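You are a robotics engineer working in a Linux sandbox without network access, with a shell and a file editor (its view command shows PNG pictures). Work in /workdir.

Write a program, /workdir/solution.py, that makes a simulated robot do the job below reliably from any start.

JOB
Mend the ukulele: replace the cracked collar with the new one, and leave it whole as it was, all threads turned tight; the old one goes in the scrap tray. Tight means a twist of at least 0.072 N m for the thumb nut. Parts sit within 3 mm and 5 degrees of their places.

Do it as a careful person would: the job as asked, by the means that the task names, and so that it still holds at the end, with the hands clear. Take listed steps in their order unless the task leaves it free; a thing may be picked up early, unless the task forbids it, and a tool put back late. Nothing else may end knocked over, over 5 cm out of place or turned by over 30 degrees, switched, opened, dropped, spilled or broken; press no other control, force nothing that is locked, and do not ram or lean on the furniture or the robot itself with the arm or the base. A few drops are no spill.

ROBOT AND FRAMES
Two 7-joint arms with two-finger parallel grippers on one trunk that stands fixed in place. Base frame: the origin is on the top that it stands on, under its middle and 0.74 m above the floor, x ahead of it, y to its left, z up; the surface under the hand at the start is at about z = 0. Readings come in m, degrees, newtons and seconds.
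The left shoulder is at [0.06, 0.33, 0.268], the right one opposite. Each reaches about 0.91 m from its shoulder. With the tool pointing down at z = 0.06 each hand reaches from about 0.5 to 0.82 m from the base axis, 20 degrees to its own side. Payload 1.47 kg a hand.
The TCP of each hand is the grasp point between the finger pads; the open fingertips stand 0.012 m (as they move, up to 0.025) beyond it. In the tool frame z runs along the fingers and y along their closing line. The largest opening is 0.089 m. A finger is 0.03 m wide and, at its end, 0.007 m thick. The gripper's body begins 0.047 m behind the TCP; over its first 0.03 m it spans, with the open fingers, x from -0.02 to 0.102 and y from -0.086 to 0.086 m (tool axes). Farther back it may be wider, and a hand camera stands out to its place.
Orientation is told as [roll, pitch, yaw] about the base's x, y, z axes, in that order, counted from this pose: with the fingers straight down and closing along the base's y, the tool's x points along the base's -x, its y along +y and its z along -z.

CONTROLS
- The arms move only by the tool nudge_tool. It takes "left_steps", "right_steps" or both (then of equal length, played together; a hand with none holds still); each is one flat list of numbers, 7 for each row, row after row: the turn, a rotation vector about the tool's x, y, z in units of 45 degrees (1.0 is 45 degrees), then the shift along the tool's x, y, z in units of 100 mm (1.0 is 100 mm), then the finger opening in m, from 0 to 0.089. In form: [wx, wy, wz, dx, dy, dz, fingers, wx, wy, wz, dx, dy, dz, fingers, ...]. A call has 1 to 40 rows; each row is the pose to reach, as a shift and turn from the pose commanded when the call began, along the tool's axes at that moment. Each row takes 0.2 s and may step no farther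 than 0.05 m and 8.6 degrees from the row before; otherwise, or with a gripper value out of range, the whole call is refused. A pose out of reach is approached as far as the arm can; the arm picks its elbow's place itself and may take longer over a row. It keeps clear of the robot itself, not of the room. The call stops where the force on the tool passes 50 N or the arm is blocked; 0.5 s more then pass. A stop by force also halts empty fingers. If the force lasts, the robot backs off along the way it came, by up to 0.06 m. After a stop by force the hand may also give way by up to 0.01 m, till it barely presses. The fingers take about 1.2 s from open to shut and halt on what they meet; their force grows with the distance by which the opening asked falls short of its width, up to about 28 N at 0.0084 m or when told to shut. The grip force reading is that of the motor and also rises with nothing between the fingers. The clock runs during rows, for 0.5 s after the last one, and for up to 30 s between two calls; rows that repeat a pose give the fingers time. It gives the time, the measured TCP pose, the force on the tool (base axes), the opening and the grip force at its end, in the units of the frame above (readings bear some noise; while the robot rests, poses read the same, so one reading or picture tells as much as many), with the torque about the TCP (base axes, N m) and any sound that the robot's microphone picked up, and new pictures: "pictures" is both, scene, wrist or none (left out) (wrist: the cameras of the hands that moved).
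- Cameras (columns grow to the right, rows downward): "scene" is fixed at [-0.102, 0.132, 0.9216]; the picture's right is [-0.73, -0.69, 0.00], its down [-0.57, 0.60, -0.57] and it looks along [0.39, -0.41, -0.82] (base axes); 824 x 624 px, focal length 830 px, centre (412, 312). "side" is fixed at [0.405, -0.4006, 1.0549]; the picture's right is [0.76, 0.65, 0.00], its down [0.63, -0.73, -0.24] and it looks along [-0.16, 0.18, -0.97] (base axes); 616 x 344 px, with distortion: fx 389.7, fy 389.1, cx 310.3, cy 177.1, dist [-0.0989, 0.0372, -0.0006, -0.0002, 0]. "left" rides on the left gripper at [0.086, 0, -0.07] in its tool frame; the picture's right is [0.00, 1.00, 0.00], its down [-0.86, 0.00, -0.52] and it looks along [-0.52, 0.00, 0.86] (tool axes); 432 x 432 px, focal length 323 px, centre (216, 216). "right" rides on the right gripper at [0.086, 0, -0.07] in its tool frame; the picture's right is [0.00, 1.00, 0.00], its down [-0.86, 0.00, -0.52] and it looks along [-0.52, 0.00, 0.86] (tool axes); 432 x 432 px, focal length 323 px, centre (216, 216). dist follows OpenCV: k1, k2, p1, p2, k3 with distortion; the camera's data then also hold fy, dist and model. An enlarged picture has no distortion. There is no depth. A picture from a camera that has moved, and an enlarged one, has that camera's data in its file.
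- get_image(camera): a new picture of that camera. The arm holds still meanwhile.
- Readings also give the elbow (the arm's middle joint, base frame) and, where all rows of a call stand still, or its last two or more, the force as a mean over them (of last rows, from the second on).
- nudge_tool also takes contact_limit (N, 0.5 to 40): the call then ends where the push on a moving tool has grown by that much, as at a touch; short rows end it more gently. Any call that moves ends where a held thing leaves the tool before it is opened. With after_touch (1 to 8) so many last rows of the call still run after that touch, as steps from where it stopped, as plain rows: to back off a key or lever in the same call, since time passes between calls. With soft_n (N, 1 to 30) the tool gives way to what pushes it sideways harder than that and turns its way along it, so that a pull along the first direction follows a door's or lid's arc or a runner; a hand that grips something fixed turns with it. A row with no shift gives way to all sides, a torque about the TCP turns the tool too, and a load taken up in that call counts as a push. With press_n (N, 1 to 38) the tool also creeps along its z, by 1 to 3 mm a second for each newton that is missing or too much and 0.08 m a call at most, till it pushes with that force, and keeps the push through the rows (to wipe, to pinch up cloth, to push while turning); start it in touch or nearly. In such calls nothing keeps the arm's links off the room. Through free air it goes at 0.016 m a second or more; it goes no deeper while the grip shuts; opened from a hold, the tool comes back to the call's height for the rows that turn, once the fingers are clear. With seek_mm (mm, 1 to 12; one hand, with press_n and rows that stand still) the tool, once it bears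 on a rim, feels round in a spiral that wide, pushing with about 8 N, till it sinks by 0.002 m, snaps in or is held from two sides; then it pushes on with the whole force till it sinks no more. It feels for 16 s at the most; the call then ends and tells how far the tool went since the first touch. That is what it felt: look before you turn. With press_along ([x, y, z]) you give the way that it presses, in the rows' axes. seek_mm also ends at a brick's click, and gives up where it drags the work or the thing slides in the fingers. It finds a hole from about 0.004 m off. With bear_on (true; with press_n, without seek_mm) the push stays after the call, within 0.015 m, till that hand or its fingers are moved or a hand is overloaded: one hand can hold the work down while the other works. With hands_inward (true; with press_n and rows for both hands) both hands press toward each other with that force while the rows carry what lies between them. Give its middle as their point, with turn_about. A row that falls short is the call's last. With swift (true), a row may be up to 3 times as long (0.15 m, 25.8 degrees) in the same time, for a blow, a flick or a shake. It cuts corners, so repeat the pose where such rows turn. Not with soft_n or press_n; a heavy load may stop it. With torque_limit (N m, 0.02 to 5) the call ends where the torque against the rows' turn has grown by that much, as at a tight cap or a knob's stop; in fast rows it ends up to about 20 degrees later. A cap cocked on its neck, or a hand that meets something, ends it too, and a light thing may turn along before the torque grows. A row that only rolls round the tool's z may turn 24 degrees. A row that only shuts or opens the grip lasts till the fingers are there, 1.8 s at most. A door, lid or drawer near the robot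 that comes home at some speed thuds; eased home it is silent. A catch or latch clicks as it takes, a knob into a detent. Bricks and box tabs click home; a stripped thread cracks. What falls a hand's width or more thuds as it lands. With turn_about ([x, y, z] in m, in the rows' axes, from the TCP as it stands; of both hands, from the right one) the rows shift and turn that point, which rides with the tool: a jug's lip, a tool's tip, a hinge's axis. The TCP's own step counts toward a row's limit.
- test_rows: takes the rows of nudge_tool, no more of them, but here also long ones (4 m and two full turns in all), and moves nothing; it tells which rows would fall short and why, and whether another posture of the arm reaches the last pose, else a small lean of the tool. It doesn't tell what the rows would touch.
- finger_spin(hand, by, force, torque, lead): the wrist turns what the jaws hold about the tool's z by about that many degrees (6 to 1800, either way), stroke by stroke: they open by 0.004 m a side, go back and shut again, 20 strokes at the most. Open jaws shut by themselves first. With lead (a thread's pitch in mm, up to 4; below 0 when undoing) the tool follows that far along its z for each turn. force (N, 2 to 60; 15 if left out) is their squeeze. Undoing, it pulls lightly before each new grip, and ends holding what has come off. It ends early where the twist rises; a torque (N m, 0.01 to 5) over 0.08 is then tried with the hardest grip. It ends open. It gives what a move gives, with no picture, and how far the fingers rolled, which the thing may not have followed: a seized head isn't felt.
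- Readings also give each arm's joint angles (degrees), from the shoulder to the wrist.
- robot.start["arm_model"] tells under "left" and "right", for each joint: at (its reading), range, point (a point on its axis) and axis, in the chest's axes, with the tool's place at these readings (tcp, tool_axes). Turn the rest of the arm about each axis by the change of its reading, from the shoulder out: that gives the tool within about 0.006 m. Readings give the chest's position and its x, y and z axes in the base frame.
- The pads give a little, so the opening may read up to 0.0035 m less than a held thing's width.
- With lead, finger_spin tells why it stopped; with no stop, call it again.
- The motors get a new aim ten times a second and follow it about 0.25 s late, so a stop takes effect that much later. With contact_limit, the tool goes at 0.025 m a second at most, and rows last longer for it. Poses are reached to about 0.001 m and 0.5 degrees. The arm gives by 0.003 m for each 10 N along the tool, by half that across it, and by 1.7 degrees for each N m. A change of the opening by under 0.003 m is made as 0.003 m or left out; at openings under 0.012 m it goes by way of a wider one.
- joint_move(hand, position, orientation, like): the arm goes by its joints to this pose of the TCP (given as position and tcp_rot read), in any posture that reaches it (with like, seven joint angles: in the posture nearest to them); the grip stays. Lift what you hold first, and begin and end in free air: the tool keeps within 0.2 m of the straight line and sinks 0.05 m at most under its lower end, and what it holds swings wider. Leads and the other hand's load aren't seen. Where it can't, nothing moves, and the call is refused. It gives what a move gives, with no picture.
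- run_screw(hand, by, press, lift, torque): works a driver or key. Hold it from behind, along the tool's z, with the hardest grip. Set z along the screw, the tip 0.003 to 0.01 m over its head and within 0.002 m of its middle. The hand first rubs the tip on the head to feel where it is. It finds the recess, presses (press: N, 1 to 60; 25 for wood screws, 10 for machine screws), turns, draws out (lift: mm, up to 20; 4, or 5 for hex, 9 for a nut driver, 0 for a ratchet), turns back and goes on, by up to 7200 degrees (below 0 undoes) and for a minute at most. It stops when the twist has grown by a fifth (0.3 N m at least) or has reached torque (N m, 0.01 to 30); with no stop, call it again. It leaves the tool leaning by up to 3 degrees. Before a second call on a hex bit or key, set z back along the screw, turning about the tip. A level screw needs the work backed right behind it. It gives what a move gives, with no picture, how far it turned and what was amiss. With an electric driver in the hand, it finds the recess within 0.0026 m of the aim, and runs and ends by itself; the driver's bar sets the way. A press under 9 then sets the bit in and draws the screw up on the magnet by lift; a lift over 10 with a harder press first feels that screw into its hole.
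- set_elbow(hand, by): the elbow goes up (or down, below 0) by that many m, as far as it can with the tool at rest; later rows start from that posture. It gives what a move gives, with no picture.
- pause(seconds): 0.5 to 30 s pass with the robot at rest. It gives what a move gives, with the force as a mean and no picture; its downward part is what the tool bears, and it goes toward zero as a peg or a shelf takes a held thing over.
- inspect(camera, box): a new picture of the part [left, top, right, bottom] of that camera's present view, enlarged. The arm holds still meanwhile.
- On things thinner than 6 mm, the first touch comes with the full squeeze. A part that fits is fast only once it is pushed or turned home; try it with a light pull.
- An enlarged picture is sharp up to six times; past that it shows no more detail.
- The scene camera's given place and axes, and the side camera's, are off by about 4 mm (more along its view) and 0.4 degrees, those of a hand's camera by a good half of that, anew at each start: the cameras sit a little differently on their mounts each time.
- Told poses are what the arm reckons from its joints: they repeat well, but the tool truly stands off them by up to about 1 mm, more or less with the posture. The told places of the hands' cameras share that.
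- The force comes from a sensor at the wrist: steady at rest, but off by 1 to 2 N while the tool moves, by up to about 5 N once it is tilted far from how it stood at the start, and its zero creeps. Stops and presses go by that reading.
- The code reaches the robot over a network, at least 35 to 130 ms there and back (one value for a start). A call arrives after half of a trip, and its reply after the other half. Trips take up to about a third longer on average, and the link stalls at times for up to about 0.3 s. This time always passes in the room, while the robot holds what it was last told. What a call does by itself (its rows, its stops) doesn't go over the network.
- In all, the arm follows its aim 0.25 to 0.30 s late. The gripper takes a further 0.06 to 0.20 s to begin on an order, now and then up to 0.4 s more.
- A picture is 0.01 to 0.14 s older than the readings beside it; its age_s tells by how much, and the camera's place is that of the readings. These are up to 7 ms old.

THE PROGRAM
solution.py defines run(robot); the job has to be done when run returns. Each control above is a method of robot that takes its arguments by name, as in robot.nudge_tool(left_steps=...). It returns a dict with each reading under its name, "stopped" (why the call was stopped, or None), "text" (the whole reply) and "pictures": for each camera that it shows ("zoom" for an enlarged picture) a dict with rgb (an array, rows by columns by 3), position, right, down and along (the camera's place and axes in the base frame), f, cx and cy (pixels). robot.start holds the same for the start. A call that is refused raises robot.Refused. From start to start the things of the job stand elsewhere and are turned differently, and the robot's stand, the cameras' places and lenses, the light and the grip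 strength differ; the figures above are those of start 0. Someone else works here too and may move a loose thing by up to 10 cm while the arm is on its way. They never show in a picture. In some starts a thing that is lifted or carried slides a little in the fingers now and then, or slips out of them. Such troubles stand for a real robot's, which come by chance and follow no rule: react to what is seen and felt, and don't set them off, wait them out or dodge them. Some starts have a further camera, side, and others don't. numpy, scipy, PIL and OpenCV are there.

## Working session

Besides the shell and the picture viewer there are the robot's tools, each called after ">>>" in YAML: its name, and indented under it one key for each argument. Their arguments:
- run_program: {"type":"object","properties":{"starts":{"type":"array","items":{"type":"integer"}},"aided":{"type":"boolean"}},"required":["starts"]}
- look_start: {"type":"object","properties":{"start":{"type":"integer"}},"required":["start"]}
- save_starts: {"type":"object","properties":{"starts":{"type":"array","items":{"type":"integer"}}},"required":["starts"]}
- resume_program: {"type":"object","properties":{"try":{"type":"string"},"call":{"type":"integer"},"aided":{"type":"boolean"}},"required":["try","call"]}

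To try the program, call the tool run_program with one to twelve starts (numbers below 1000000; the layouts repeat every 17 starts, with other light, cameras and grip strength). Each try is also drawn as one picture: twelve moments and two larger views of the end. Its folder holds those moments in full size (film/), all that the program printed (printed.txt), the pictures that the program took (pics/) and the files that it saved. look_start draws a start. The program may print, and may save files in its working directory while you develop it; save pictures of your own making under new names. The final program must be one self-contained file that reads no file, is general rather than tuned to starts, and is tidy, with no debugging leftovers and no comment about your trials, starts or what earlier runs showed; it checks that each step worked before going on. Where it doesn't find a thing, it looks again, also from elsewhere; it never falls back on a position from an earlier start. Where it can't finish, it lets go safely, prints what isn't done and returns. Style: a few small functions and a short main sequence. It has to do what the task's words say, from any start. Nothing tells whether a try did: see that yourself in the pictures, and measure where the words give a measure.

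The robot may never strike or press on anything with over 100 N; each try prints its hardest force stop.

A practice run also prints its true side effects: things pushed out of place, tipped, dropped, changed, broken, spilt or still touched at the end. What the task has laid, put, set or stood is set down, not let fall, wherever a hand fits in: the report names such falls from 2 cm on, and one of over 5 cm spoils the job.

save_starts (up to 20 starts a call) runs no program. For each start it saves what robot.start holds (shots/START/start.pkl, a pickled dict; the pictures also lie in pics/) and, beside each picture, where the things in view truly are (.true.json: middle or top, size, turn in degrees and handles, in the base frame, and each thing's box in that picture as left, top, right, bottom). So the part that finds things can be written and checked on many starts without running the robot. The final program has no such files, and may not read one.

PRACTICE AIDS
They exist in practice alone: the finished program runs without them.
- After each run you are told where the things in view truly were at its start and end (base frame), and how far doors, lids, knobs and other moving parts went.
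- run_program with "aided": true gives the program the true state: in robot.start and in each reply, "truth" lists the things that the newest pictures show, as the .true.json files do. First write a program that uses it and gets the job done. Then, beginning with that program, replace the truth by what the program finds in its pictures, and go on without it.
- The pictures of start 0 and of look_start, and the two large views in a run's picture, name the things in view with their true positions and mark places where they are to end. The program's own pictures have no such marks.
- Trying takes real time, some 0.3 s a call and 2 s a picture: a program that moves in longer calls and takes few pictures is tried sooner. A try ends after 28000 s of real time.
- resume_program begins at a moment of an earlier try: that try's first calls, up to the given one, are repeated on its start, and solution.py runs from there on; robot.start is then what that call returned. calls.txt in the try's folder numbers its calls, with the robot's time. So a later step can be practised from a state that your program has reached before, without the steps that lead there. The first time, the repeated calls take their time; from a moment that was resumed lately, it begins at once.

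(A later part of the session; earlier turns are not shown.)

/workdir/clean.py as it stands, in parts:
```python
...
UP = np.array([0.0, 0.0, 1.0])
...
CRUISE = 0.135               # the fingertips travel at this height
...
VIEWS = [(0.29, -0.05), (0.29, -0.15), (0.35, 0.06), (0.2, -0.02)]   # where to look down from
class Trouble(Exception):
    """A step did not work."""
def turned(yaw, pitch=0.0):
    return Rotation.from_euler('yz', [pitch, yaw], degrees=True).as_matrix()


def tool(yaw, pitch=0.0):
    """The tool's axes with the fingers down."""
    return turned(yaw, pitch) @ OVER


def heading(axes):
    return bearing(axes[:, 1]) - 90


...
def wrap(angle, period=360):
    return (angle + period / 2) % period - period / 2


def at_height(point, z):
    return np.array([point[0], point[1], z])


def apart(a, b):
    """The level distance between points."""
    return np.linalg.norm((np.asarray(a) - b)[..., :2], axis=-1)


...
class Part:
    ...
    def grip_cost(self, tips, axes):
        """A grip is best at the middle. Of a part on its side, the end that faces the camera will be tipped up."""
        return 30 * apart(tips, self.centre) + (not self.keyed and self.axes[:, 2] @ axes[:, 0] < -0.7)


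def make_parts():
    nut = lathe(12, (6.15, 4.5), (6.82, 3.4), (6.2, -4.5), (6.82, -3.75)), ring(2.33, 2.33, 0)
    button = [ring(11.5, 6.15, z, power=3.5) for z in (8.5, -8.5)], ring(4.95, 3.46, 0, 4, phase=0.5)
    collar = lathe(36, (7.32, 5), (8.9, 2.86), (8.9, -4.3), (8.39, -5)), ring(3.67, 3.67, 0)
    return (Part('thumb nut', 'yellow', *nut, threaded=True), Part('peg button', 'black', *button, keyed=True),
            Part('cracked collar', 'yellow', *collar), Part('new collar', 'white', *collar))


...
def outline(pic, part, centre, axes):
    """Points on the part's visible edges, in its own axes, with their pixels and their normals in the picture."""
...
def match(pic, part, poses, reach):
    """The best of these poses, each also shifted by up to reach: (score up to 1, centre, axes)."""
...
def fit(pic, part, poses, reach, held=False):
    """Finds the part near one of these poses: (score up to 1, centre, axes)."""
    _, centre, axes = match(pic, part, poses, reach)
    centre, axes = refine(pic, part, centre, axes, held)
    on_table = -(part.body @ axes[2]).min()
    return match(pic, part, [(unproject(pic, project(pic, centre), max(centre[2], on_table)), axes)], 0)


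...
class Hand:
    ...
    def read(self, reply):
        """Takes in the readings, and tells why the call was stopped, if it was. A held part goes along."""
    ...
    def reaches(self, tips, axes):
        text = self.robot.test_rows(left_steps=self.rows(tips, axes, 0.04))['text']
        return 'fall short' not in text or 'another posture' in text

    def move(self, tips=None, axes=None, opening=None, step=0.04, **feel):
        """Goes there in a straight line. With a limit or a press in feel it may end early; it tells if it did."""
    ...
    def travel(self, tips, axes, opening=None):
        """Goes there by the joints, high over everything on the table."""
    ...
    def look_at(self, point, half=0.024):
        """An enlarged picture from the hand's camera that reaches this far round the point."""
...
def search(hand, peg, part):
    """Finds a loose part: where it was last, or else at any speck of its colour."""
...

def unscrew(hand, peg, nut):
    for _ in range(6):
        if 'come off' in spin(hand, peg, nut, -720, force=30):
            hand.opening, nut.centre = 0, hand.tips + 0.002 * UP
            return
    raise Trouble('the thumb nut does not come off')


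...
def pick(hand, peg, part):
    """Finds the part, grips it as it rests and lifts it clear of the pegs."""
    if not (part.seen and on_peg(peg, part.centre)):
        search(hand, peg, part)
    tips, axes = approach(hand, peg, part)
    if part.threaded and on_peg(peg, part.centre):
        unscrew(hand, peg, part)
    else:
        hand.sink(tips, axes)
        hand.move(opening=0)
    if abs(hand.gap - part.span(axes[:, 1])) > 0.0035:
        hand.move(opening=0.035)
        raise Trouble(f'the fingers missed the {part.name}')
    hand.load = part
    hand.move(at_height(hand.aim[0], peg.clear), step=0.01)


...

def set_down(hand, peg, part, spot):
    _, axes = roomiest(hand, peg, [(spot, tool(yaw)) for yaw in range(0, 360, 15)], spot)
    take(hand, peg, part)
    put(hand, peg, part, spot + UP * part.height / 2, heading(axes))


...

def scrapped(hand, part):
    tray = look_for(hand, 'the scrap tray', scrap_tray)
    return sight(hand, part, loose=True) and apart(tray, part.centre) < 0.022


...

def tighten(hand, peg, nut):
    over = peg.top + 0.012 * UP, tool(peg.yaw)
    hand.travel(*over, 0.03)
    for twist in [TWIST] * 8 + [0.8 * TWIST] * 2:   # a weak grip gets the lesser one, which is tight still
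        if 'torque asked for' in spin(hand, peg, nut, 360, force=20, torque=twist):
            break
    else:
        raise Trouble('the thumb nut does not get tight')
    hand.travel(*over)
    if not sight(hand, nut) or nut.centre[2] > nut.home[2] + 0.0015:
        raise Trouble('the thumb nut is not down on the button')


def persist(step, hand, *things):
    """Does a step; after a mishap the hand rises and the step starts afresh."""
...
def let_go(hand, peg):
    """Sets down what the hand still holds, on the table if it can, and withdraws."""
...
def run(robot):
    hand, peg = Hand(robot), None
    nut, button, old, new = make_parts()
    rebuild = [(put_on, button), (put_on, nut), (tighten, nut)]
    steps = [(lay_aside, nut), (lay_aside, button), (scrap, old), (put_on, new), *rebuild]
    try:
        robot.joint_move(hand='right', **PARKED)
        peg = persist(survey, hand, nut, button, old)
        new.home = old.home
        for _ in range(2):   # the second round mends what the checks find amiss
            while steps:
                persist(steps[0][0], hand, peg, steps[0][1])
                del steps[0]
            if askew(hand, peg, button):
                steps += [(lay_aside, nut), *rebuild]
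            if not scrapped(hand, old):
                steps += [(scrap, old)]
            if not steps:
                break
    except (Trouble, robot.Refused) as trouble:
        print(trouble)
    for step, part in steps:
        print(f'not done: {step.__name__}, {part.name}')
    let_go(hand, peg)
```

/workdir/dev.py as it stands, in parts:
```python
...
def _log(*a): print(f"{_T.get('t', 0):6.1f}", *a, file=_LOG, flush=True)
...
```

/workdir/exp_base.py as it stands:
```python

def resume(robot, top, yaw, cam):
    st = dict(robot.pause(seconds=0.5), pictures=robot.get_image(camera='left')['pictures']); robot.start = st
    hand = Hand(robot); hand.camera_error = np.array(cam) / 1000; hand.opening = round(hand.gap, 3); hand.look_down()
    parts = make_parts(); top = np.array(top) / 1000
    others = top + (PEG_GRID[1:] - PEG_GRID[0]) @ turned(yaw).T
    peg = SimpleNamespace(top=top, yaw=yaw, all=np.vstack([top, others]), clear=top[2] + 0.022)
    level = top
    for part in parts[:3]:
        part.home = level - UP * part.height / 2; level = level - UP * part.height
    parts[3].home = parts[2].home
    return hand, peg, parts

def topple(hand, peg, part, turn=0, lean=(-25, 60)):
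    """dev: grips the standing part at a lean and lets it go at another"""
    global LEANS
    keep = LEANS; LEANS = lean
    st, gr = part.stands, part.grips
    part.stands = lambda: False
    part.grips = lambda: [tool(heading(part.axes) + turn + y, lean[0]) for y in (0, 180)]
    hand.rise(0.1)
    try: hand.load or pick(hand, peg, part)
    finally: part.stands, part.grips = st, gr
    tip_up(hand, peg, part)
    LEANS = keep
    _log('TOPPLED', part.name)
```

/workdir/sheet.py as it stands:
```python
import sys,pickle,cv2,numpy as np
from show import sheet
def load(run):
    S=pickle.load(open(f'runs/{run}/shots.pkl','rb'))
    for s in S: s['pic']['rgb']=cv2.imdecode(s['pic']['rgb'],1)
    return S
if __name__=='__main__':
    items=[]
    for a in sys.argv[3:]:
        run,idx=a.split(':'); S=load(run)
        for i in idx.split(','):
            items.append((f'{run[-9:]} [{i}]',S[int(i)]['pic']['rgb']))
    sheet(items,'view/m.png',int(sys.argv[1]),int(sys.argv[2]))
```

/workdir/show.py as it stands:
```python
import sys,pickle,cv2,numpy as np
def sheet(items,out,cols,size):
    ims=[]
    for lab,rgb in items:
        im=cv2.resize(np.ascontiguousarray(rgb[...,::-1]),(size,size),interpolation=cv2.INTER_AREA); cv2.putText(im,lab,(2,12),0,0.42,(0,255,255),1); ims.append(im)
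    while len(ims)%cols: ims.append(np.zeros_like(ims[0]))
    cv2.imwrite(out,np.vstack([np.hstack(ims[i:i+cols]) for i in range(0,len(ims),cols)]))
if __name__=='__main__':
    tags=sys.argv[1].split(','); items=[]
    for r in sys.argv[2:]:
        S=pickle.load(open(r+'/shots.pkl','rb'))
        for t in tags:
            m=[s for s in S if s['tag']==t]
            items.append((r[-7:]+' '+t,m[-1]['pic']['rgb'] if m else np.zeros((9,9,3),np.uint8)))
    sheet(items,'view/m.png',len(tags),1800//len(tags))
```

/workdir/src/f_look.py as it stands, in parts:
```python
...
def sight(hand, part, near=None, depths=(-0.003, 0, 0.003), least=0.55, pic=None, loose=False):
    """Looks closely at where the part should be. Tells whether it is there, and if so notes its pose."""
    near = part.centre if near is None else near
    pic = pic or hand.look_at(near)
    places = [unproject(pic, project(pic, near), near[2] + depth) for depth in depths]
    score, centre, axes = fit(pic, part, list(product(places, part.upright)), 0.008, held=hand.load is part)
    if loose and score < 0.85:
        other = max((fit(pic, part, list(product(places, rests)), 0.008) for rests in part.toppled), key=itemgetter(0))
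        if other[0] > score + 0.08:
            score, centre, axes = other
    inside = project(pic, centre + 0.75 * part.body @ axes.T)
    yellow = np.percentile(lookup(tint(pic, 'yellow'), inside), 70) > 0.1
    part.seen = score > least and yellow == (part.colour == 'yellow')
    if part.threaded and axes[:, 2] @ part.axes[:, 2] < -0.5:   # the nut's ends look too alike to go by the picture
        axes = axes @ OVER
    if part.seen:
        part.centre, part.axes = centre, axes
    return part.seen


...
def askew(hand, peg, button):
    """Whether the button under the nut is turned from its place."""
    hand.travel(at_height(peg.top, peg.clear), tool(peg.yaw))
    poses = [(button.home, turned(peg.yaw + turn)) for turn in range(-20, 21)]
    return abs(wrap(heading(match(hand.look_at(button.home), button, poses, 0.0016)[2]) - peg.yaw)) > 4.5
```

```bash
cd /workdir; cat > t_askew.py <<'EOF'
import sys,re
from sheet import load
from clean import *
from show import sheet
nut,button,old,new=make_parts()
items=[]
for run in sys.argv[1:]:
    S=load(run); log=open(f'runs/{run}/log.txt').read()
    m=re.search(r'peg (\[.*?\]) yaw (\S+)',log)
    top,yaw=(np.array(eval(m[1]))/1000,float(m[2])) if m else (np.array([244.0,-120.8,77.7])/1000,0)
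    home=top-UP*(0.009+0.0085)
    s=[s for s in S if s['point'] is not None and np.linalg.norm(s['point']-home)<0.0004 and not s['fits']][-1]; pic=s['pic']
    sc=[match(pic,button,[(home,turned(yaw+t))],0.0016)[0] for t in range(-14,15,2)]
    print(run,np.round(sc,2).tolist())
    im=pic['rgb'].copy(); _,c,a=match(pic,button,[(home,turned(yaw+t)) for t in range(-20,21)],0.0016)
    for p in outline(pic,button,c,a)[1]: cv2.circle(im,tuple(p.astype(int)),1,(0,255,0),-1)
    items.append((run+f' {heading(a)-yaw:.0f}',im))
sheet(items,'view/m.png',3,480)
EOF
python3 t_askew.py 043_start9 032_start0 032_start2 031_start12 030_start16 030_start8
```

```text
043_start9 [0.58, 0.59, 0.62, 0.65, 0.69, 0.7, 0.67, 0.64, 0.62, 0.57, 0.52, 0.49, 0.46, 0.45, 0.42]
032_start0 [0.53, 0.53, 0.56, 0.63, 0.66, 0.69, 0.68, 0.72, 0.72, 0.67, 0.63, 0.6, 0.53, 0.45, 0.44]
032_start2 [0.48, 0.48, 0.52, 0.61, 0.64, 0.64, 0.65, 0.68, 0.66, 0.64, 0.61, 0.57, 0.5, 0.44, 0.43]
031_start12 [0.5, 0.51, 0.51, 0.6, 0.64, 0.66, 0.66, 0.7, 0.72, 0.69, 0.65, 0.62, 0.56, 0.5, 0.46]
030_start16 [0.51, 0.5, 0.53, 0.57, 0.58, 0.6, 0.65, 0.66, 0.65, 0.61, 0.57, 0.54, 0.46, 0.46, 0.46]
030_start8 [0.53, 0.56, 0.56, 0.61, 0.64, 0.64, 0.7, 0.7, 0.65, 0.64, 0.61, 0.57, 0.5, 0.45, 0.44]
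```

View /workdir/view/m.png

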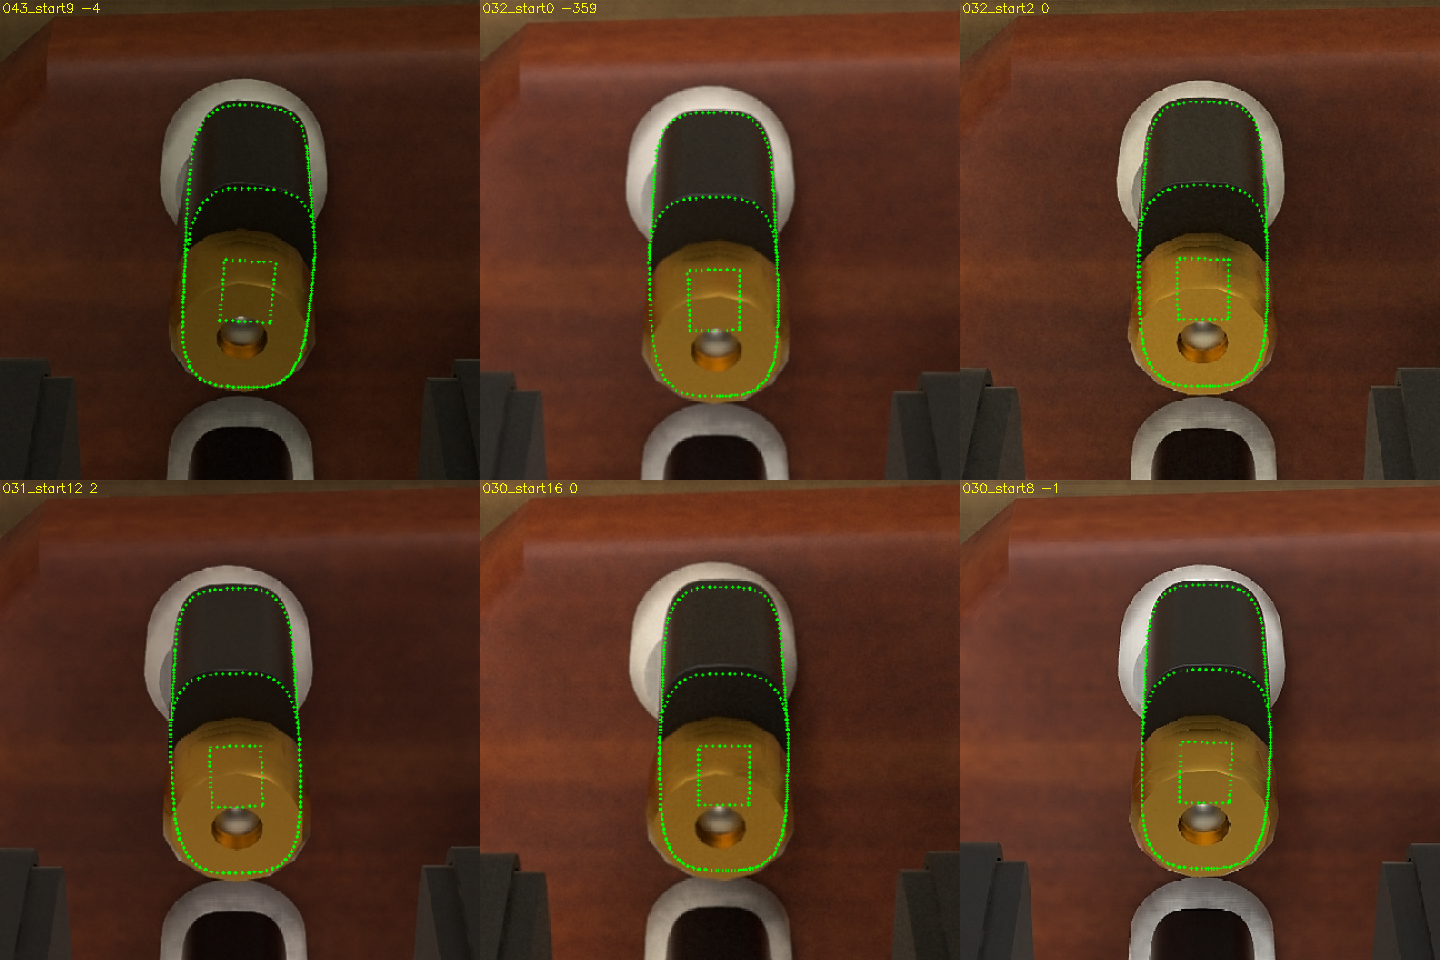

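```bash
cd /workdir; tail -1 runs/043_start9/calls.txt; cat > ex25.py <<'EOF'
def _run0(robot):
    hand, peg, (nut, button, old, new) = resume(robot, [244.0, -120.8, 77.7], 0, [0.7, 1.8, 3.9])
    def views(home, tag):
        for name, tips, axes in [('+90', at_height(home, peg.clear), tool(90)), ('-90', at_height(home, peg.clear), tool(-90)),
                                 ('+90hi', at_height(home, CRUISE), tool(90)), ('0hi', at_height(home, CRUISE), tool(0)),
                                 ('top', at_height(home, CRUISE), tool(0, 40)), ('far', at_height(VIEWS[0], 0.31), tool(0, 31))]:
            if not hand.reaches(tips, axes): continue
            hand.travel(tips, axes); pic = hand.look_at(home)
            sc = [match(pic, button, [(home, turned(t))], 0.003)[0] for t in range(-16, 17)]
            f = fit(pic, button, [(home, turned(t)) for t in range(-16, 17, 2)], 0.003)
            _log('VIEW', tag, name, np.argmax(sc) - 16, np.round(sc[::2], 2).tolist(), round(f[0], 2), round(wrap(heading(f[2]), 180), 1))
    views(button.home, 'askew')
    views(button.home + [0.042, 0, 0], 'straight')
EOF
cat clean.py dev.py exp_base.py ex25.py > solution.py
```

```text
1378 2749.6 s nudge_tool
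```

>>> resume_program:
  try: "043_start9"
  call: 1378

```text
start 9: the program ran to its end; ended at 2822 s after 55 calls; force stops 0; side effects: none; picture: runs/044_start9/film.png
truly, at the start (base frame, m): collar middle [0.215, 0.111, 0.009], turned -70.0 degrees; peg button middle [0.244, -0.121, 0.06], turned -90.0 degrees; collar middle [0.286, -0.121, 0.047], turned -90.0 degrees; peg button middle [0.286, -0.121, 0.06], turned -90.0 degrees; collar middle [0.244, -0.07, 0.047], turned -90.0 degrees; peg button middle [0.244, -0.07, 0.06], turned -90.0 degrees; collar middle [0.286, -0.07, 0.047], turned -90.0 degrees; peg button middle [0.286, -0.07, 0.06], turned -90.0 degrees; thumb nut middle [0.244, -0.121, 0.073], turned -90.0 degrees; thumb nut middle [0.286, -0.121, 0.073], turned -90.0 degrees; thumb nut middle [0.244, -0.07, 0.073], turned -90.0 degrees; thumb nut middle [0.286, -0.07, 0.073], turned -90.0 degrees; cracked collar middle [0.244, -0.121, 0.047], turned -90.0 degrees; koa scrap top [0.372, 0.068, 0.004], turned -110.0 degrees; leaflet middle [0.557, -0.123, 0.133], turned -93.0 degrees; scrap tray middle [0.372, 0.068, 0.01], turned -110.0 degrees
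truly, at the end (base frame, m): collar middle [0.244, -0.121, 0.047], turned 176.0 degrees; peg button middle [0.244, -0.121, 0.06], turned -100.0 degrees; collar middle [0.286, -0.121, 0.047], turned -90.0 degrees; peg button middle [0.286, -0.121, 0.06], turned -90.0 degrees; collar middle [0.244, -0.07, 0.047], turned -90.0 degrees; peg button middle [0.244, -0.07, 0.06], turned -90.0 degrees; collar middle [0.286, -0.07, 0.047], turned -90.0 degrees; peg button middle [0.286, -0.07, 0.06], turned -90.0 degrees; thumb nut middle [0.244, -0.121, 0.073], turned -139.0 degrees; thumb nut middle [0.286, -0.121, 0.073], turned -90.0 degrees; thumb nut middle [0.244, -0.07, 0.073], turned -90.0 degrees; thumb nut middle [0.286, -0.07, 0.073], turned -90.0 degrees; cracked collar middle [0.373, 0.068, 0.009], turned 60.0 degrees; koa scrap top [0.372, 0.068, 0.004], turned -110.0 degrees; wax tin middle [0.305, -0.705, 0.017], turned -102.0 degrees; scrap tray middle [0.372, 0.068, 0.01], turned -110.0 degrees
```

```bash
cd /workdir; grep "VIEW\|Trace\|Error" runs/044_start9/log.txt | cut -c1-200; python3 sheet.py 6 260 044_start9:1,2,3,4,5,6,7,8,9,10,11,12
```

```text
2754.8 VIEW askew +90 -12 [0.53, 0.58, 0.61, 0.61, 0.57, 0.52, 0.46, 0.43, 0.39, 0.37, 0.36, 0.36, 0.37, 0.36, 0.36, 0.37, 0.36] 0.6 -10.4
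2763.2 VIEW askew -90 -10 [0.53, 0.57, 0.6, 0.62, 0.59, 0.57, 0.52, 0.44, 0.43, 0.41, 0.39, 0.37, 0.36, 0.36, 0.36, 0.36, 0.36] 0.6 -9.7
2771.1 VIEW askew +90hi -10 [0.53, 0.58, 0.61, 0.61, 0.59, 0.54, 0.51, 0.46, 0.43, 0.41, 0.39, 0.37, 0.37, 0.35, 0.34, 0.34, 0.35] 0.61 -10.3
2776.7 VIEW askew 0hi -5 [0.6, 0.62, 0.65, 0.67, 0.69, 0.71, 0.71, 0.69, 0.64, 0.61, 0.56, 0.53, 0.53, 0.53, 0.52, 0.5, 0.46] 0.71 -7.0
2781.1 VIEW askew top -10 [0.61, 0.7, 0.75, 0.75, 0.73, 0.66, 0.61, 0.58, 0.57, 0.54, 0.52, 0.49, 0.47, 0.45, 0.44, 0.43, 0.43] 0.75 -10.3
2785.1 VIEW askew far -10 [0.48, 0.53, 0.6, 0.66, 0.64, 0.57, 0.53, 0.52, 0.52, 0.54, 0.54, 0.53, 0.5, 0.47, 0.44, 0.41, 0.39] 0.66 -10.1
2790.9 VIEW straight +90 0 [0.37, 0.37, 0.39, 0.43, 0.46, 0.5, 0.53, 0.57, 0.57, 0.56, 0.52, 0.45, 0.41, 0.39, 0.38, 0.36, 0.36] 0.58 -0.0
2799.3 VIEW straight -90 -2 [0.43, 0.42, 0.43, 0.46, 0.48, 0.54, 0.57, 0.6, 0.6, 0.58, 0.55, 0.49, 0.44, 0.43, 0.41, 0.38, 0.37] 0.58 -0.5
2807.5 VIEW straight +90hi 0 [0.41, 0.42, 0.44, 0.44, 0.44, 0.51, 0.55, 0.6, 0.62, 0.6, 0.57, 0.51, 0.45, 0.42, 0.41, 0.41, 0.39] 0.62 0.2
2813.2 VIEW straight 0hi -1 [0.5, 0.51, 0.53, 0.53, 0.61, 0.68, 0.72, 0.74, 0.73, 0.71, 0.69, 0.66, 0.61, 0.54, 0.52, 0.51, 0.47] 0.74 -1.0
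2817.5 VIEW straight top 0 [0.41, 0.41, 0.46, 0.52, 0.55, 0.6, 0.68, 0.72, 0.75, 0.73, 0.65, 0.59, 0.57, 0.53, 0.49, 0.48, 0.46] 0.76 -0.4
2821.3 VIEW straight far 0 [0.45, 0.5, 0.52, 0.51, 0.51, 0.5, 0.54, 0.6, 0.61, 0.61, 0.56, 0.5, 0.47, 0.52, 0.54, 0.54, 0.52] 0.6 -0.5
```

View /workdir/view/m.png

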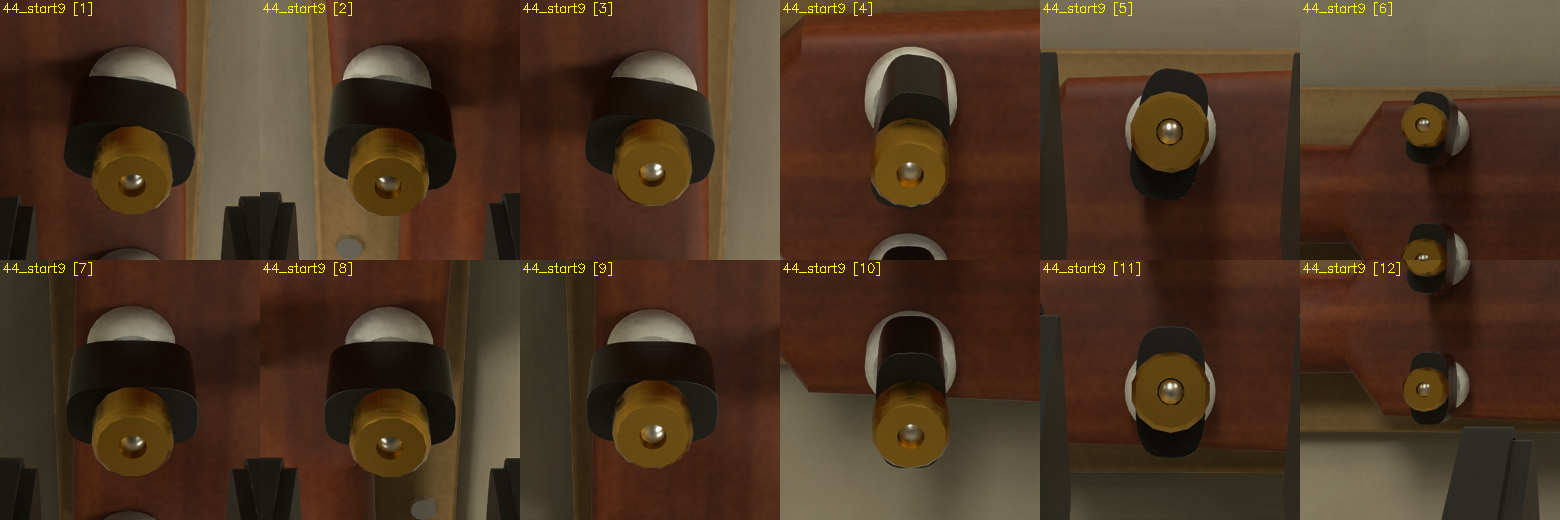

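```bash
cd /workdir; cat > sub.py <<'EOF'
def sub(f, a, b):
    s = open('src/' + f).read(); assert s.count(a) == 1, (f, a, s.count(a)); open('src/' + f, 'w').write(s.replace(a, b))
EOF
python3 - <<'EOF'
from sub import sub
sub('f_look.py', "if other[0] > score + 0.08:", "if other[0] > score + (0 if part.threaded else 0.08):")
sub('f_look.py', '''    hand.travel(at_height(peg.top, peg.clear), tool(peg.yaw))
    poses = [(button.home, turned(peg.yaw + turn)) for turn in range(-20, 21)]
    return abs(wrap(heading(match(hand.look_at(button.home), button, poses, 0.0016)[2]) - peg.yaw)) > 4.5
''', '''    poses = [(button.home, turned(peg.yaw + turn)) for turn in range(-20, 21, 2)]
    for side in tool(peg.yaw + 90), tool(peg.yaw - 90):   # from here both of its ends show
        if hand.reaches(at_height(peg.top, CRUISE), side):
            hand.travel(at_height(peg.top, CRUISE), side)
            score, _, axes = fit(hand.look_at(button.home), button, poses, 0.002)
            if score > 0.4:
                return abs(wrap(heading(axes) - peg.yaw)) > 4.5
    raise Trouble('I cannot see the peg button')
''')
sub('b_parts.py', '''        """A grip is best at the middle. Of a part on its side, the end that faces the camera will be tipped up."""
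        return 30 * apart(tips, self.centre) + (not self.keyed and self.axes[:, 2] @ axes[:, 0] < -0.7)
''', '''        """A grip is best at the middle, and poor at the raised corner of leaning fingers.

        Of a part on its side, the end that faces the camera will be tipped up.
        """
        at_raised_corner = tips[2] < self.centre[2] - 0.001
        wrong_end = not self.keyed and self.axes[:, 2] @ axes[:, 0] < -0.7
        return 30 * apart(tips, self.centre) + 5 * at_raised_corner + 2 * wrong_end
''')
sub('g_steps.py', '''        hand.move(opening=0.035)
        raise Trouble(f'the fingers missed''', '''        hand.blocked.append((tips, axes))
        hand.move(opening=0.035)
        raise Trouble(f'the fingers missed''')
EOF
./build.sh; cat > ex26.py <<'EOF'
def _run0(robot):
    hand, peg, (nut, button, old, new) = resume(robot, [244.0, -120.8, 77.7], 0, [0.7, 1.8, 3.9])
    for p in nut, button: p.centre, p.seen, p.axes = p.home, True, turned(0)
    if askew(hand, peg, button):
        for step, part in [(lay_aside, nut), (put_on, button), (put_on, nut), (tighten, nut)]:
            persist(step, hand, peg, part)
        askew(hand, peg, button)
    let_go(hand, peg)
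EOF
cat clean.py dev.py exp_base.py ex26.py > solution.py
```

```text
787 clean.py
```

>>> resume_program:
  try: "043_start9"
  call: 1378

```text
start 9: the program ran to its end; ended at 3264 s after 121 calls; force stops 0; side effects: none; picture: runs/045_start9/film.png
truly, at the start (base frame, m): collar middle [0.215, 0.111, 0.009], turned -70.0 degrees; peg button middle [0.244, -0.121, 0.06], turned -90.0 degrees; collar middle [0.286, -0.121, 0.047], turned -90.0 degrees; peg button middle [0.286, -0.121, 0.06], turned -90.0 degrees; collar middle [0.244, -0.07, 0.047], turned -90.0 degrees; peg button middle [0.244, -0.07, 0.06], turned -90.0 degrees; collar middle [0.286, -0.07, 0.047], turned -90.0 degrees; peg button middle [0.286, -0.07, 0.06], turned -90.0 degrees; thumb nut middle [0.244, -0.121, 0.073], turned -90.0 degrees; thumb nut middle [0.286, -0.121, 0.073], turned -90.0 degrees; thumb nut middle [0.244, -0.07, 0.073], turned -90.0 degrees; thumb nut middle [0.286, -0.07, 0.073], turned -90.0 degrees; cracked collar middle [0.244, -0.121, 0.047], turned -90.0 degrees; koa scrap top [0.372, 0.068, 0.004], turned -110.0 degrees; leaflet middle [0.557, -0.123, 0.133], turned -93.0 degrees; scrap tray middle [0.372, 0.068, 0.01], turned -110.0 degrees
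truly, at the end (base frame, m): collar middle [0.244, -0.121, 0.047], turned 176.0 degrees; peg button middle [0.244, -0.121, 0.06], turned -90.0 degrees; collar middle [0.286, -0.121, 0.047], turned -90.0 degrees; peg button middle [0.286, -0.121, 0.06], turned -90.0 degrees; collar middle [0.244, -0.07, 0.047], turned -90.0 degrees; peg button middle [0.244, -0.07, 0.06], turned -90.0 degrees; collar middle [0.286, -0.07, 0.047], turned -90.0 degrees; peg button middle [0.286, -0.07, 0.06], turned -90.0 degrees; thumb nut middle [0.244, -0.121, 0.073], turned 4.0 degrees; thumb nut middle [0.286, -0.121, 0.073], turned -90.0 degrees; thumb nut middle [0.244, -0.07, 0.073], turned -90.0 degrees; thumb nut middle [0.286, -0.07, 0.073], turned -90.0 degrees; cracked collar middle [0.373, 0.068, 0.009], turned 60.0 degrees; koa scrap top [0.372, 0.068, 0.004], turned -110.0 degrees; scrap tray middle [0.372, 0.068, 0.01], turned -110.0 degrees; blue tray middle [0.215, 0.111, 0.005], turned -70.0 degrees
```

```bash
cd /workdir; grep "askew\|TROUBLE\|Error\|sight peg\|END" runs/045_start9/log.txt | cut -c1-200
```

```text
2750.7 #3 askew peg button
2754.8    askew True
2990.3   #44 [11] sight peg button  True [0.86] [244.1, -120.6, 60.9] yaw -189.5 tilt 0.0 
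2995.3   #46 [12] sight peg button  True [0.82] [244.2, -120.9, 60.6] yaw -189.6 tilt 0.0 
3007.0   #53 [13] sight peg button held True [0.73] [244.0, -120.7, 99.4] yaw 0.3 tilt 0.5 [-0.0, -0.1, -6.8]
3017.8   #58 [14] sight peg button  True [0.81] [243.8, -121.1, 60.8] yaw -0.2 tilt 0.0 
3256.6 #115 askew peg button
3262.1    askew False
3263.6 END elbow 0.5229 wall 0.023260299999999973
```

```bash
cd /workdir; python3 - <<'EOF'
from sub import sub
sub('g_steps.py', '''        for _ in range(2):   # the second round mends what the checks find amiss
''', '''        for _ in range(3):   # further rounds mend what the checks find amiss
''')
sub('g_steps.py', "if askew(hand, peg, button):", "if persist(askew, hand, peg, button):")
sub('g_steps.py', "if not scrapped(hand, old):", "if not persist(scrapped, hand, old):")
sub('g_steps.py', '''def scrapped(hand, part):
''', '''def scrapped(hand, part):
    """Whether the part lies in the scrap tray."""
''')
sub('g_steps.py', '''def unscrew(hand, peg, nut):
''', '''def unscrew(hand, peg, nut):
    """Ends with the loose nut between the fingers."""
''')
sub('g_steps.py', '''def set_down(hand, peg, part, spot):
''', '''def set_down(hand, peg, part, spot):
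    """Takes the part and stands it on that spot."""
''')
sub('g_steps.py', '''def tighten(hand, peg, nut):
''', '''def tighten(hand, peg, nut):
    """Runs the nut down a turn at a time till it bears the twist, and checks that it is seated."""
''')
import glob
for f in sorted(glob.glob('src/*.py')):
    s = open(f).read().strip('\n') + '\n'
    open(f, 'w').write(s if f.endswith('a_head.py') else '\n\n' + s)
EOF
./build.sh; awk 'length>120{print FILENAME": "FNR": "length}' clean.py; python3 -m pyflakes clean.py 2>&1 | head; python3 -m pycodestyle --max-line-length=120 clean.py 2>&1 | head -5
```

```text
792 clean.py
python3.13: No module named pyflakes
python3.13: No module named pycodestyle
```

>>> run_program:
  starts: [102,103,104,105,106,107]

```text
start 102: the program ran to its end; ended at 665 s after 239 calls; force stops 0; side effects: none; picture: runs/046_start102/film.png
truly, at the start (base frame, m): collar middle [0.323, 0.044, 0.009], turned -112.0 degrees; peg button middle [0.294, -0.171, 0.06], turned -90.0 degrees; collar middle [0.336, -0.171, 0.047], turned -90.0 degrees; peg button middle [0.336, -0.171, 0.06], turned -90.0 degrees; collar middle [0.294, -0.12, 0.047], turned -90.0 degrees; peg button middle [0.294, -0.12, 0.06], turned -90.0 degrees; collar middle [0.336, -0.12, 0.047], turned -90.0 degrees; peg button middle [0.336, -0.12, 0.06], turned -90.0 degrees; thumb nut middle [0.294, -0.171, 0.073], turned -90.0 degrees; thumb nut middle [0.336, -0.171, 0.073], turned -90.0 degrees; thumb nut middle [0.294, -0.12, 0.073], turned -90.0 degrees; thumb nut middle [0.336, -0.12, 0.073], turned -90.0 degrees; cracked collar middle [0.294, -0.171, 0.047], turned -90.0 degrees; koa scrap top [0.094, -0.136, 0.004], turned -75.0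 degrees; blue tray middle [0.323, 0.044, 0.005], turned -112.0 degrees; leaflet middle [0.593, -0.091, 0.133], turned -75.0 degrees
truly, at the end (base frame, m): collar middle [0.294, -0.171, 0.047], turned -115.0 degrees; peg button middle [0.294, -0.171, 0.06], turned -90.0 degrees; collar middle [0.336, -0.171, 0.047], turned -90.0 degrees; peg button middle [0.336, -0.171, 0.06], turned -90.0 degrees; collar middle [0.294, -0.12, 0.047], turned -90.0 degrees; peg button middle [0.294, -0.12, 0.06], turned -90.0 degrees; collar middle [0.336, -0.12, 0.047], turned -90.0 degrees; peg button middle [0.336, -0.12, 0.06], turned -90.0 degrees; thumb nut middle [0.294, -0.171, 0.073], turned 54.0 degrees; thumb nut middle [0.336, -0.171, 0.073], turned -90.0 degrees; thumb nut middle [0.294, -0.12, 0.073], turned -90.0 degrees; thumb nut middle [0.336, -0.12, 0.073], turned -90.0 degrees; cracked collar middle [0.093, -0.136, 0.009], turned 121.0 degrees; koa scrap top [0.094, -0.136, 0.004], turned -75.0 degrees; wax tin middle [0.355, -0.755, 0.017], turned -102.0 degrees; blue tray middle [0.323, 0.044, 0.005], turned -112.0 degrees

start 103: the program ran to its end; ended at 693 s after 253 calls; force stops 0; side effects: none; picture: runs/046_start103/film.png
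truly, at the start (base frame, m): collar middle [0.181, 0.025, 0.009], turned -107.0 degrees; peg button middle [0.244, -0.121, 0.06], turned -90.0 degrees; collar middle [0.286, -0.121, 0.047], turned -90.0 degrees; peg button middle [0.286, -0.121, 0.06], turned -90.0 degrees; collar middle [0.244, -0.07, 0.047], turned -90.0 degrees; peg button middle [0.244, -0.07, 0.06], turned -90.0 degrees; collar middle [0.286, -0.07, 0.047], turned -90.0 degrees; peg button middle [0.286, -0.07, 0.06], turned -90.0 degrees; thumb nut middle [0.244, -0.121, 0.073], turned -90.0 degrees; thumb nut middle [0.286, -0.121, 0.073], turned -90.0 degrees; thumb nut middle [0.244, -0.07, 0.073], turned -90.0 degrees; thumb nut middle [0.286, -0.07, 0.073], turned -90.0 degrees; koa scrap top [0.338, 0.062, 0.004], turned -94.0 degrees; leaflet middle [0.55, -0.109, 0.133], turned -107.0 degrees; scrap tray middle [0.338, 0.062, 0.01], turned -94.0 degrees; blue tray middle [0.181, 0.025, 0.005], turned -107.0 degrees
truly, at the end (base frame, m): collar middle [0.244, -0.121, 0.047], turned -106.0 degrees; peg button middle [0.244, -0.121, 0.06], turned -90.0 degrees; collar middle [0.286, -0.121, 0.047], turned -90.0 degrees; peg button middle [0.286, -0.121, 0.06], turned -90.0 degrees; collar middle [0.244, -0.07, 0.047], turned -90.0 degrees; peg button middle [0.244, -0.07, 0.06], turned -90.0 degrees; collar middle [0.286, -0.07, 0.047], turned -90.0 degrees; peg button middle [0.286, -0.07, 0.06], turned -90.0 degrees; thumb nut middle [0.244, -0.121, 0.073], turned 61.0 degrees; thumb nut middle [0.286, -0.121, 0.073], turned -90.0 degrees; thumb nut middle [0.244, -0.07, 0.073], turned -90.0 degrees; thumb nut middle [0.286, -0.07, 0.073], turned -90.0 degrees; cracked collar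 middle [0.339, 0.063, 0.009], turned -91.0 degrees; koa scrap top [0.338, 0.062, 0.004], turned -94.0 degrees; wax tin middle [0.305, -0.705, 0.017], turned -102.0 degrees; scrap tray middle [0.338, 0.062, 0.01], turned -94.0 degrees
put_on: the thumb nut is no longer there

start 104: the program ran to its end; ended at 708 s after 244 calls; force stops 0; side effects: none; picture: runs/046_start104/film.png
truly, at the start (base frame, m): collar middle [0.133, -0.217, 0.009], turned -64.0 degrees; peg button middle [0.258, -0.196, 0.06], turned -45.0 degrees; collar middle [0.288, -0.166, 0.047], turned -45.0 degrees; peg button middle [0.288, -0.166, 0.06], turned -45.0 degrees; collar middle [0.222, -0.16, 0.047], turned -45.0 degrees; peg button middle [0.222, -0.16, 0.06], turned -45.0 degrees; collar middle [0.252, -0.13, 0.047], turned -45.0 degrees; peg button middle [0.252, -0.13, 0.06], turned -45.0 degrees; thumb nut middle [0.258, -0.196, 0.073], turned -45.0 degrees; thumb nut middle [0.288, -0.166, 0.073], turned -45.0 degrees; thumb nut middle [0.222, -0.16, 0.073], turned -45.0 degrees; thumb nut middle [0.252, -0.13, 0.073], turned -45.0 degrees; cracked collar middle [0.258, -0.196, 0.047], turned -45.0 degrees; koa scrap top [0.182, -0.029, 0.004], turned 62.0 degrees; leaflet middle [0.536, -0.045, 0.133], turned -35.0 degrees; scrap tray middle [0.182, -0.029, 0.01], turned 62.0 degrees
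truly, at the end (base frame, m): collar middle [0.258, -0.196, 0.047], turned 114.0 degrees; peg button middle [0.258, -0.196, 0.06], turned -45.0 degrees; collar middle [0.288, -0.166, 0.047], turned -45.0 degrees; peg button middle [0.288, -0.166, 0.06], turned -45.0 degrees; collar middle [0.222, -0.16, 0.047], turned -45.0 degrees; peg button middle [0.222, -0.16, 0.06], turned -45.0 degrees; collar middle [0.252, -0.13, 0.047], turned -45.0 degrees; peg button middle [0.252, -0.13, 0.06], turned -45.0 degrees; thumb nut middle [0.258, -0.196, 0.073], turned -107.0 degrees; thumb nut middle [0.288, -0.166, 0.073], turned -45.0 degrees; thumb nut middle [0.222, -0.16, 0.073], turned -45.0 degrees; thumb nut middle [0.252, -0.13, 0.073], turned -45.0 degrees; cracked collar middle [0.181, -0.029, 0.009], turned -139.0 degrees; koa scrap top [0.182, -0.029, 0.004], turned 62.0 degrees; leaflet middle [0.536, -0.045, 0.133], turned -35.0 degrees; scrap tray middle [0.182, -0.029, 0.01], turned 62.0 degrees

start 105: the program ran to its end; ended at 654 s after 236 calls; force stops 0; side effects: none; picture: runs/046_start105/film.png
truly, at the start (base frame, m): collar middle [0.21, 0.028, 0.009], turned -80.0 degrees; peg button middle [0.294, -0.171, 0.06], turned -90.0 degrees; collar middle [0.336, -0.171, 0.047], turned -90.0 degrees; peg button middle [0.336, -0.171, 0.06], turned -90.0 degrees; collar middle [0.294, -0.12, 0.047], turned -90.0 degrees; peg button middle [0.294, -0.12, 0.06], turned -90.0 degrees; collar middle [0.336, -0.12, 0.047], turned -90.0 degrees; peg button middle [0.336, -0.12, 0.06], turned -90.0 degrees; thumb nut middle [0.294, -0.171, 0.073], turned -90.0 degrees; thumb nut middle [0.336, -0.171, 0.073], turned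 -90.0 degrees; thumb nut middle [0.294, -0.12, 0.073], turned -90.0 degrees; thumb nut middle [0.336, -0.12, 0.073], turned -90.0 degrees; cracked collar middle [0.294, -0.171, 0.047], turned -90.0 degrees; koa scrap top [0.444, -0.035, 0.004], turned 153.0 degrees; scrap tray middle [0.444, -0.035, 0.01], turned 153.0 degrees; leaflet middle [0.659, -0.167, 0.133], turned -89.0 degrees
truly, at the end (base frame, m): collar middle [0.294, -0.171, 0.047], turned -77.0 degrees; peg button middle [0.294, -0.171, 0.06], turned -90.0 degrees; collar middle [0.336, -0.171, 0.047], turned -90.0 degrees; peg button middle [0.336, -0.171, 0.06], turned -90.0 degrees; collar middle [0.294, -0.12, 0.047], turned -90.0 degrees; peg button middle [0.294, -0.12, 0.06], turned -90.0 degrees; collar middle [0.336, -0.12, 0.047], turned -90.0 degrees; peg button middle [0.336, -0.12, 0.06], turned -90.0 degrees; thumb nut middle [0.294, -0.171, 0.073], turned 68.0 degrees; thumb nut middle [0.336, -0.171, 0.073], turned -90.0 degrees; thumb nut middle [0.294, -0.12, 0.073], turned -90.0 degrees; thumb nut middle [0.336, -0.12, 0.073], turned -90.0 degrees; cracked collar middle [0.446, -0.033, 0.009], turned -42.0 degrees; koa scrap top [0.444, -0.035, 0.004], turned 153.0 degrees; wax tin middle [0.355, -0.755, 0.017], turned -102.0 degrees; blue tray middle [0.21, 0.028, 0.005], turned -80.0 degrees

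start 106: the program ran to its end; ended at 694 s after 249 calls; force stops 0; side effects: none; picture: runs/046_start106/film.png
truly, at the start (base frame, m): collar middle [0.196, 0.102, 0.009], turned -113.0 degrees; peg button middle [0.194, -0.121, 0.06], turned -90.0 degrees; collar middle [0.236, -0.121, 0.047], turned -90.0 degrees; peg button middle [0.236, -0.121, 0.06], turned -90.0 degrees; collar middle [0.194, -0.07, 0.047], turned -90.0 degrees; peg button middle [0.194, -0.07, 0.06], turned -90.0 degrees; collar middle [0.236, -0.07, 0.047], turned -90.0 degrees; peg button middle [0.236, -0.07, 0.06], turned -90.0 degrees; thumb nut middle [0.194, -0.121, 0.073], turned -90.0 degrees; thumb nut middle [0.236, -0.121, 0.073], turned -90.0 degrees; thumb nut middle [0.194, -0.07, 0.073], turned -90.0 degrees; thumb nut middle [0.236, -0.07, 0.073], turned -90.0 degrees; cracked collar middle [0.194, -0.121, 0.047], turned -90.0 degrees; koa scrap top [0.309, -0.085, 0.004], turned -4.0 degrees; leaflet middle [0.53, -0.21, 0.133], turned -84.0 degrees; scrap tray middle [0.309, -0.085, 0.01], turned -4.0 degrees
truly, at the end (base frame, m): collar middle [0.195, -0.121, 0.047], turned -105.0 degrees; peg button middle [0.194, -0.121, 0.06], turned -89.0 degrees; collar middle [0.236, -0.121, 0.047], turned -90.0 degrees; peg button middle [0.236, -0.121, 0.06], turned -90.0 degrees; collar middle [0.194, -0.07, 0.047], turned -90.0 degrees; peg button middle [0.194, -0.07, 0.06], turned -90.0 degrees; collar middle [0.236, -0.07, 0.047], turned -90.0 degrees; peg button middle [0.236, -0.07, 0.06], turned -90.0 degrees; thumb nut middle [0.194, -0.121, 0.073], turned 68.0 degrees; thumb nut middle [0.236, -0.121, 0.073], turned -90.0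 degrees; thumb nut middle [0.194, -0.07, 0.073], turned -90.0 degrees; thumb nut middle [0.236, -0.07, 0.073], turned -90.0 degrees; cracked collar middle [0.309, -0.083, 0.009], turned 90.0 degrees; koa scrap top [0.309, -0.085, 0.004], turned -4.0 degrees; scrap tray middle [0.309, -0.085, 0.01], turned -4.0 degrees; wax tin middle [0.255, -0.705, 0.017], turned -102.0 degrees
put_on: the peg button is no longer there

start 107: the program ran to its end; ended at 672 s after 238 calls; force stops 0; side effects: none; picture: runs/046_start107/film.png
truly, at the start (base frame, m): collar middle [0.22, -0.056, 0.009], turned -128.0 degrees; peg button middle [0.294, -0.171, 0.06], turned -90.0 degrees; collar middle [0.336, -0.171, 0.047], turned -90.0 degrees; peg button middle [0.336, -0.171, 0.06], turned -90.0 degrees; collar middle [0.294, -0.12, 0.047], turned -90.0 degrees; peg button middle [0.294, -0.12, 0.06], turned -90.0 degrees; collar middle [0.336, -0.12, 0.047], turned -90.0 degrees; peg button middle [0.336, -0.12, 0.06], turned -90.0 degrees; thumb nut middle [0.294, -0.171, 0.073], turned -90.0 degrees; thumb nut middle [0.336, -0.171, 0.073], turned -90.0 degrees; thumb nut middle [0.294, -0.12, 0.073], turned -90.0 degrees; thumb nut middle [0.336, -0.12, 0.073], turned -90.0 degrees; cracked collar middle [0.294, -0.171, 0.047], turned -90.0 degrees; koa scrap top [0.424, -0.058, 0.004], turned 91.0 degrees; scrap tray middle [0.424, -0.058, 0.01], turned 91.0 degrees; leaflet middle [0.607, -0.222, 0.133], turned -96.0 degrees
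truly, at the end (base frame, m): collar middle [0.294, -0.171, 0.047], turned -84.0 degrees; peg button middle [0.294, -0.171, 0.06], turned -90.0 degrees; collar middle [0.336, -0.171, 0.047], turned -90.0 degrees; peg button middle [0.336, -0.171, 0.06], turned -90.0 degrees; collar middle [0.294, -0.12, 0.047], turned -90.0 degrees; peg button middle [0.294, -0.12, 0.06], turned -90.0 degrees; collar middle [0.336, -0.12, 0.047], turned -90.0 degrees; peg button middle [0.336, -0.12, 0.06], turned -90.0 degrees; thumb nut middle [0.294, -0.171, 0.073], turned 87.0 degrees; thumb nut middle [0.336, -0.171, 0.073], turned -90.0 degrees; thumb nut middle [0.294, -0.12, 0.073], turned -90.0 degrees; thumb nut middle [0.336, -0.12, 0.073], turned -90.0 degrees; cracked collar middle [0.425, -0.06, 0.009], turned 89.0 degrees; koa scrap top [0.424, -0.059, 0.004], turned 91.0 degrees; wax tin middle [0.355, -0.755, 0.017], turned -102.0 degrees; blue tray middle [0.22, -0.056, 0.005], turned -128.0 degrees
```

```bash
cd /workdir; cat > chk.sh <<'EOF'
for r in "$@"; do echo "$r: $(grep END $r/log.txt | cut -c1-50) | $(grep -c 'TROUBLE in \(put_on\|lay_aside\|scrap\|tighten\)' $r/log.txt) troubles | $(grep "finger_spin.*'by': 360" $r/log.txt | tail -1 | sed 's/.*torque.: \([0-9.]*\)}.*\] /\1 /' | cut -c1-110)"; done
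EOF
bash chk.sh runs/046_*; grep -n "twist\|N m" runs/046_start102/log.txt | tail -2 | cut -c1-400
```

```text
runs/046_start102:  664.7 END elbow 0.4938 wall 0.02828 | 0 troubles | 0.115 the twist at the wrist rose to the torque asked for
runs/046_start103:  692.4 END elbow 0.5102 wall 0.0443996 | 1 troubles | 0.115 the twist at the wrist rose to the torque asked for
runs/046_start104:  707.3 END elbow 0.492 wall 0.02417939999999999 | 0 troubles | 0.115 the twist at the wrist rose to the torque asked for
runs/046_start105:  654.2 END elbow 0.4969 wall 0.0241087 | 0 troubles | 0.115 the twist at the wrist rose to the torque asked for
runs/046_start106:  693.3 END elbow 0.524 wall 0.03464299999999997 | 1 troubles | 0.115 the twist at the wrist rose to the torque asked for
runs/046_start107:  672.1 END elbow 0.4919 wall 0.03393599999999999 | 0 troubles | 0.115 the twist at the wrist rose to the torque asked for
271: 650.4 #225 finger_spin {'hand': 'left', 'by': 360, 'lead': 0.7, 'force': 20, 'torque': 0.115} 1.0 [293.6, -170.8, 98.1] [-0.1, 0.1, -13.6] gap 0.0199 F [-0.2, -0.4, 0.4] the twist at the wrist rose to the torque asked for
```

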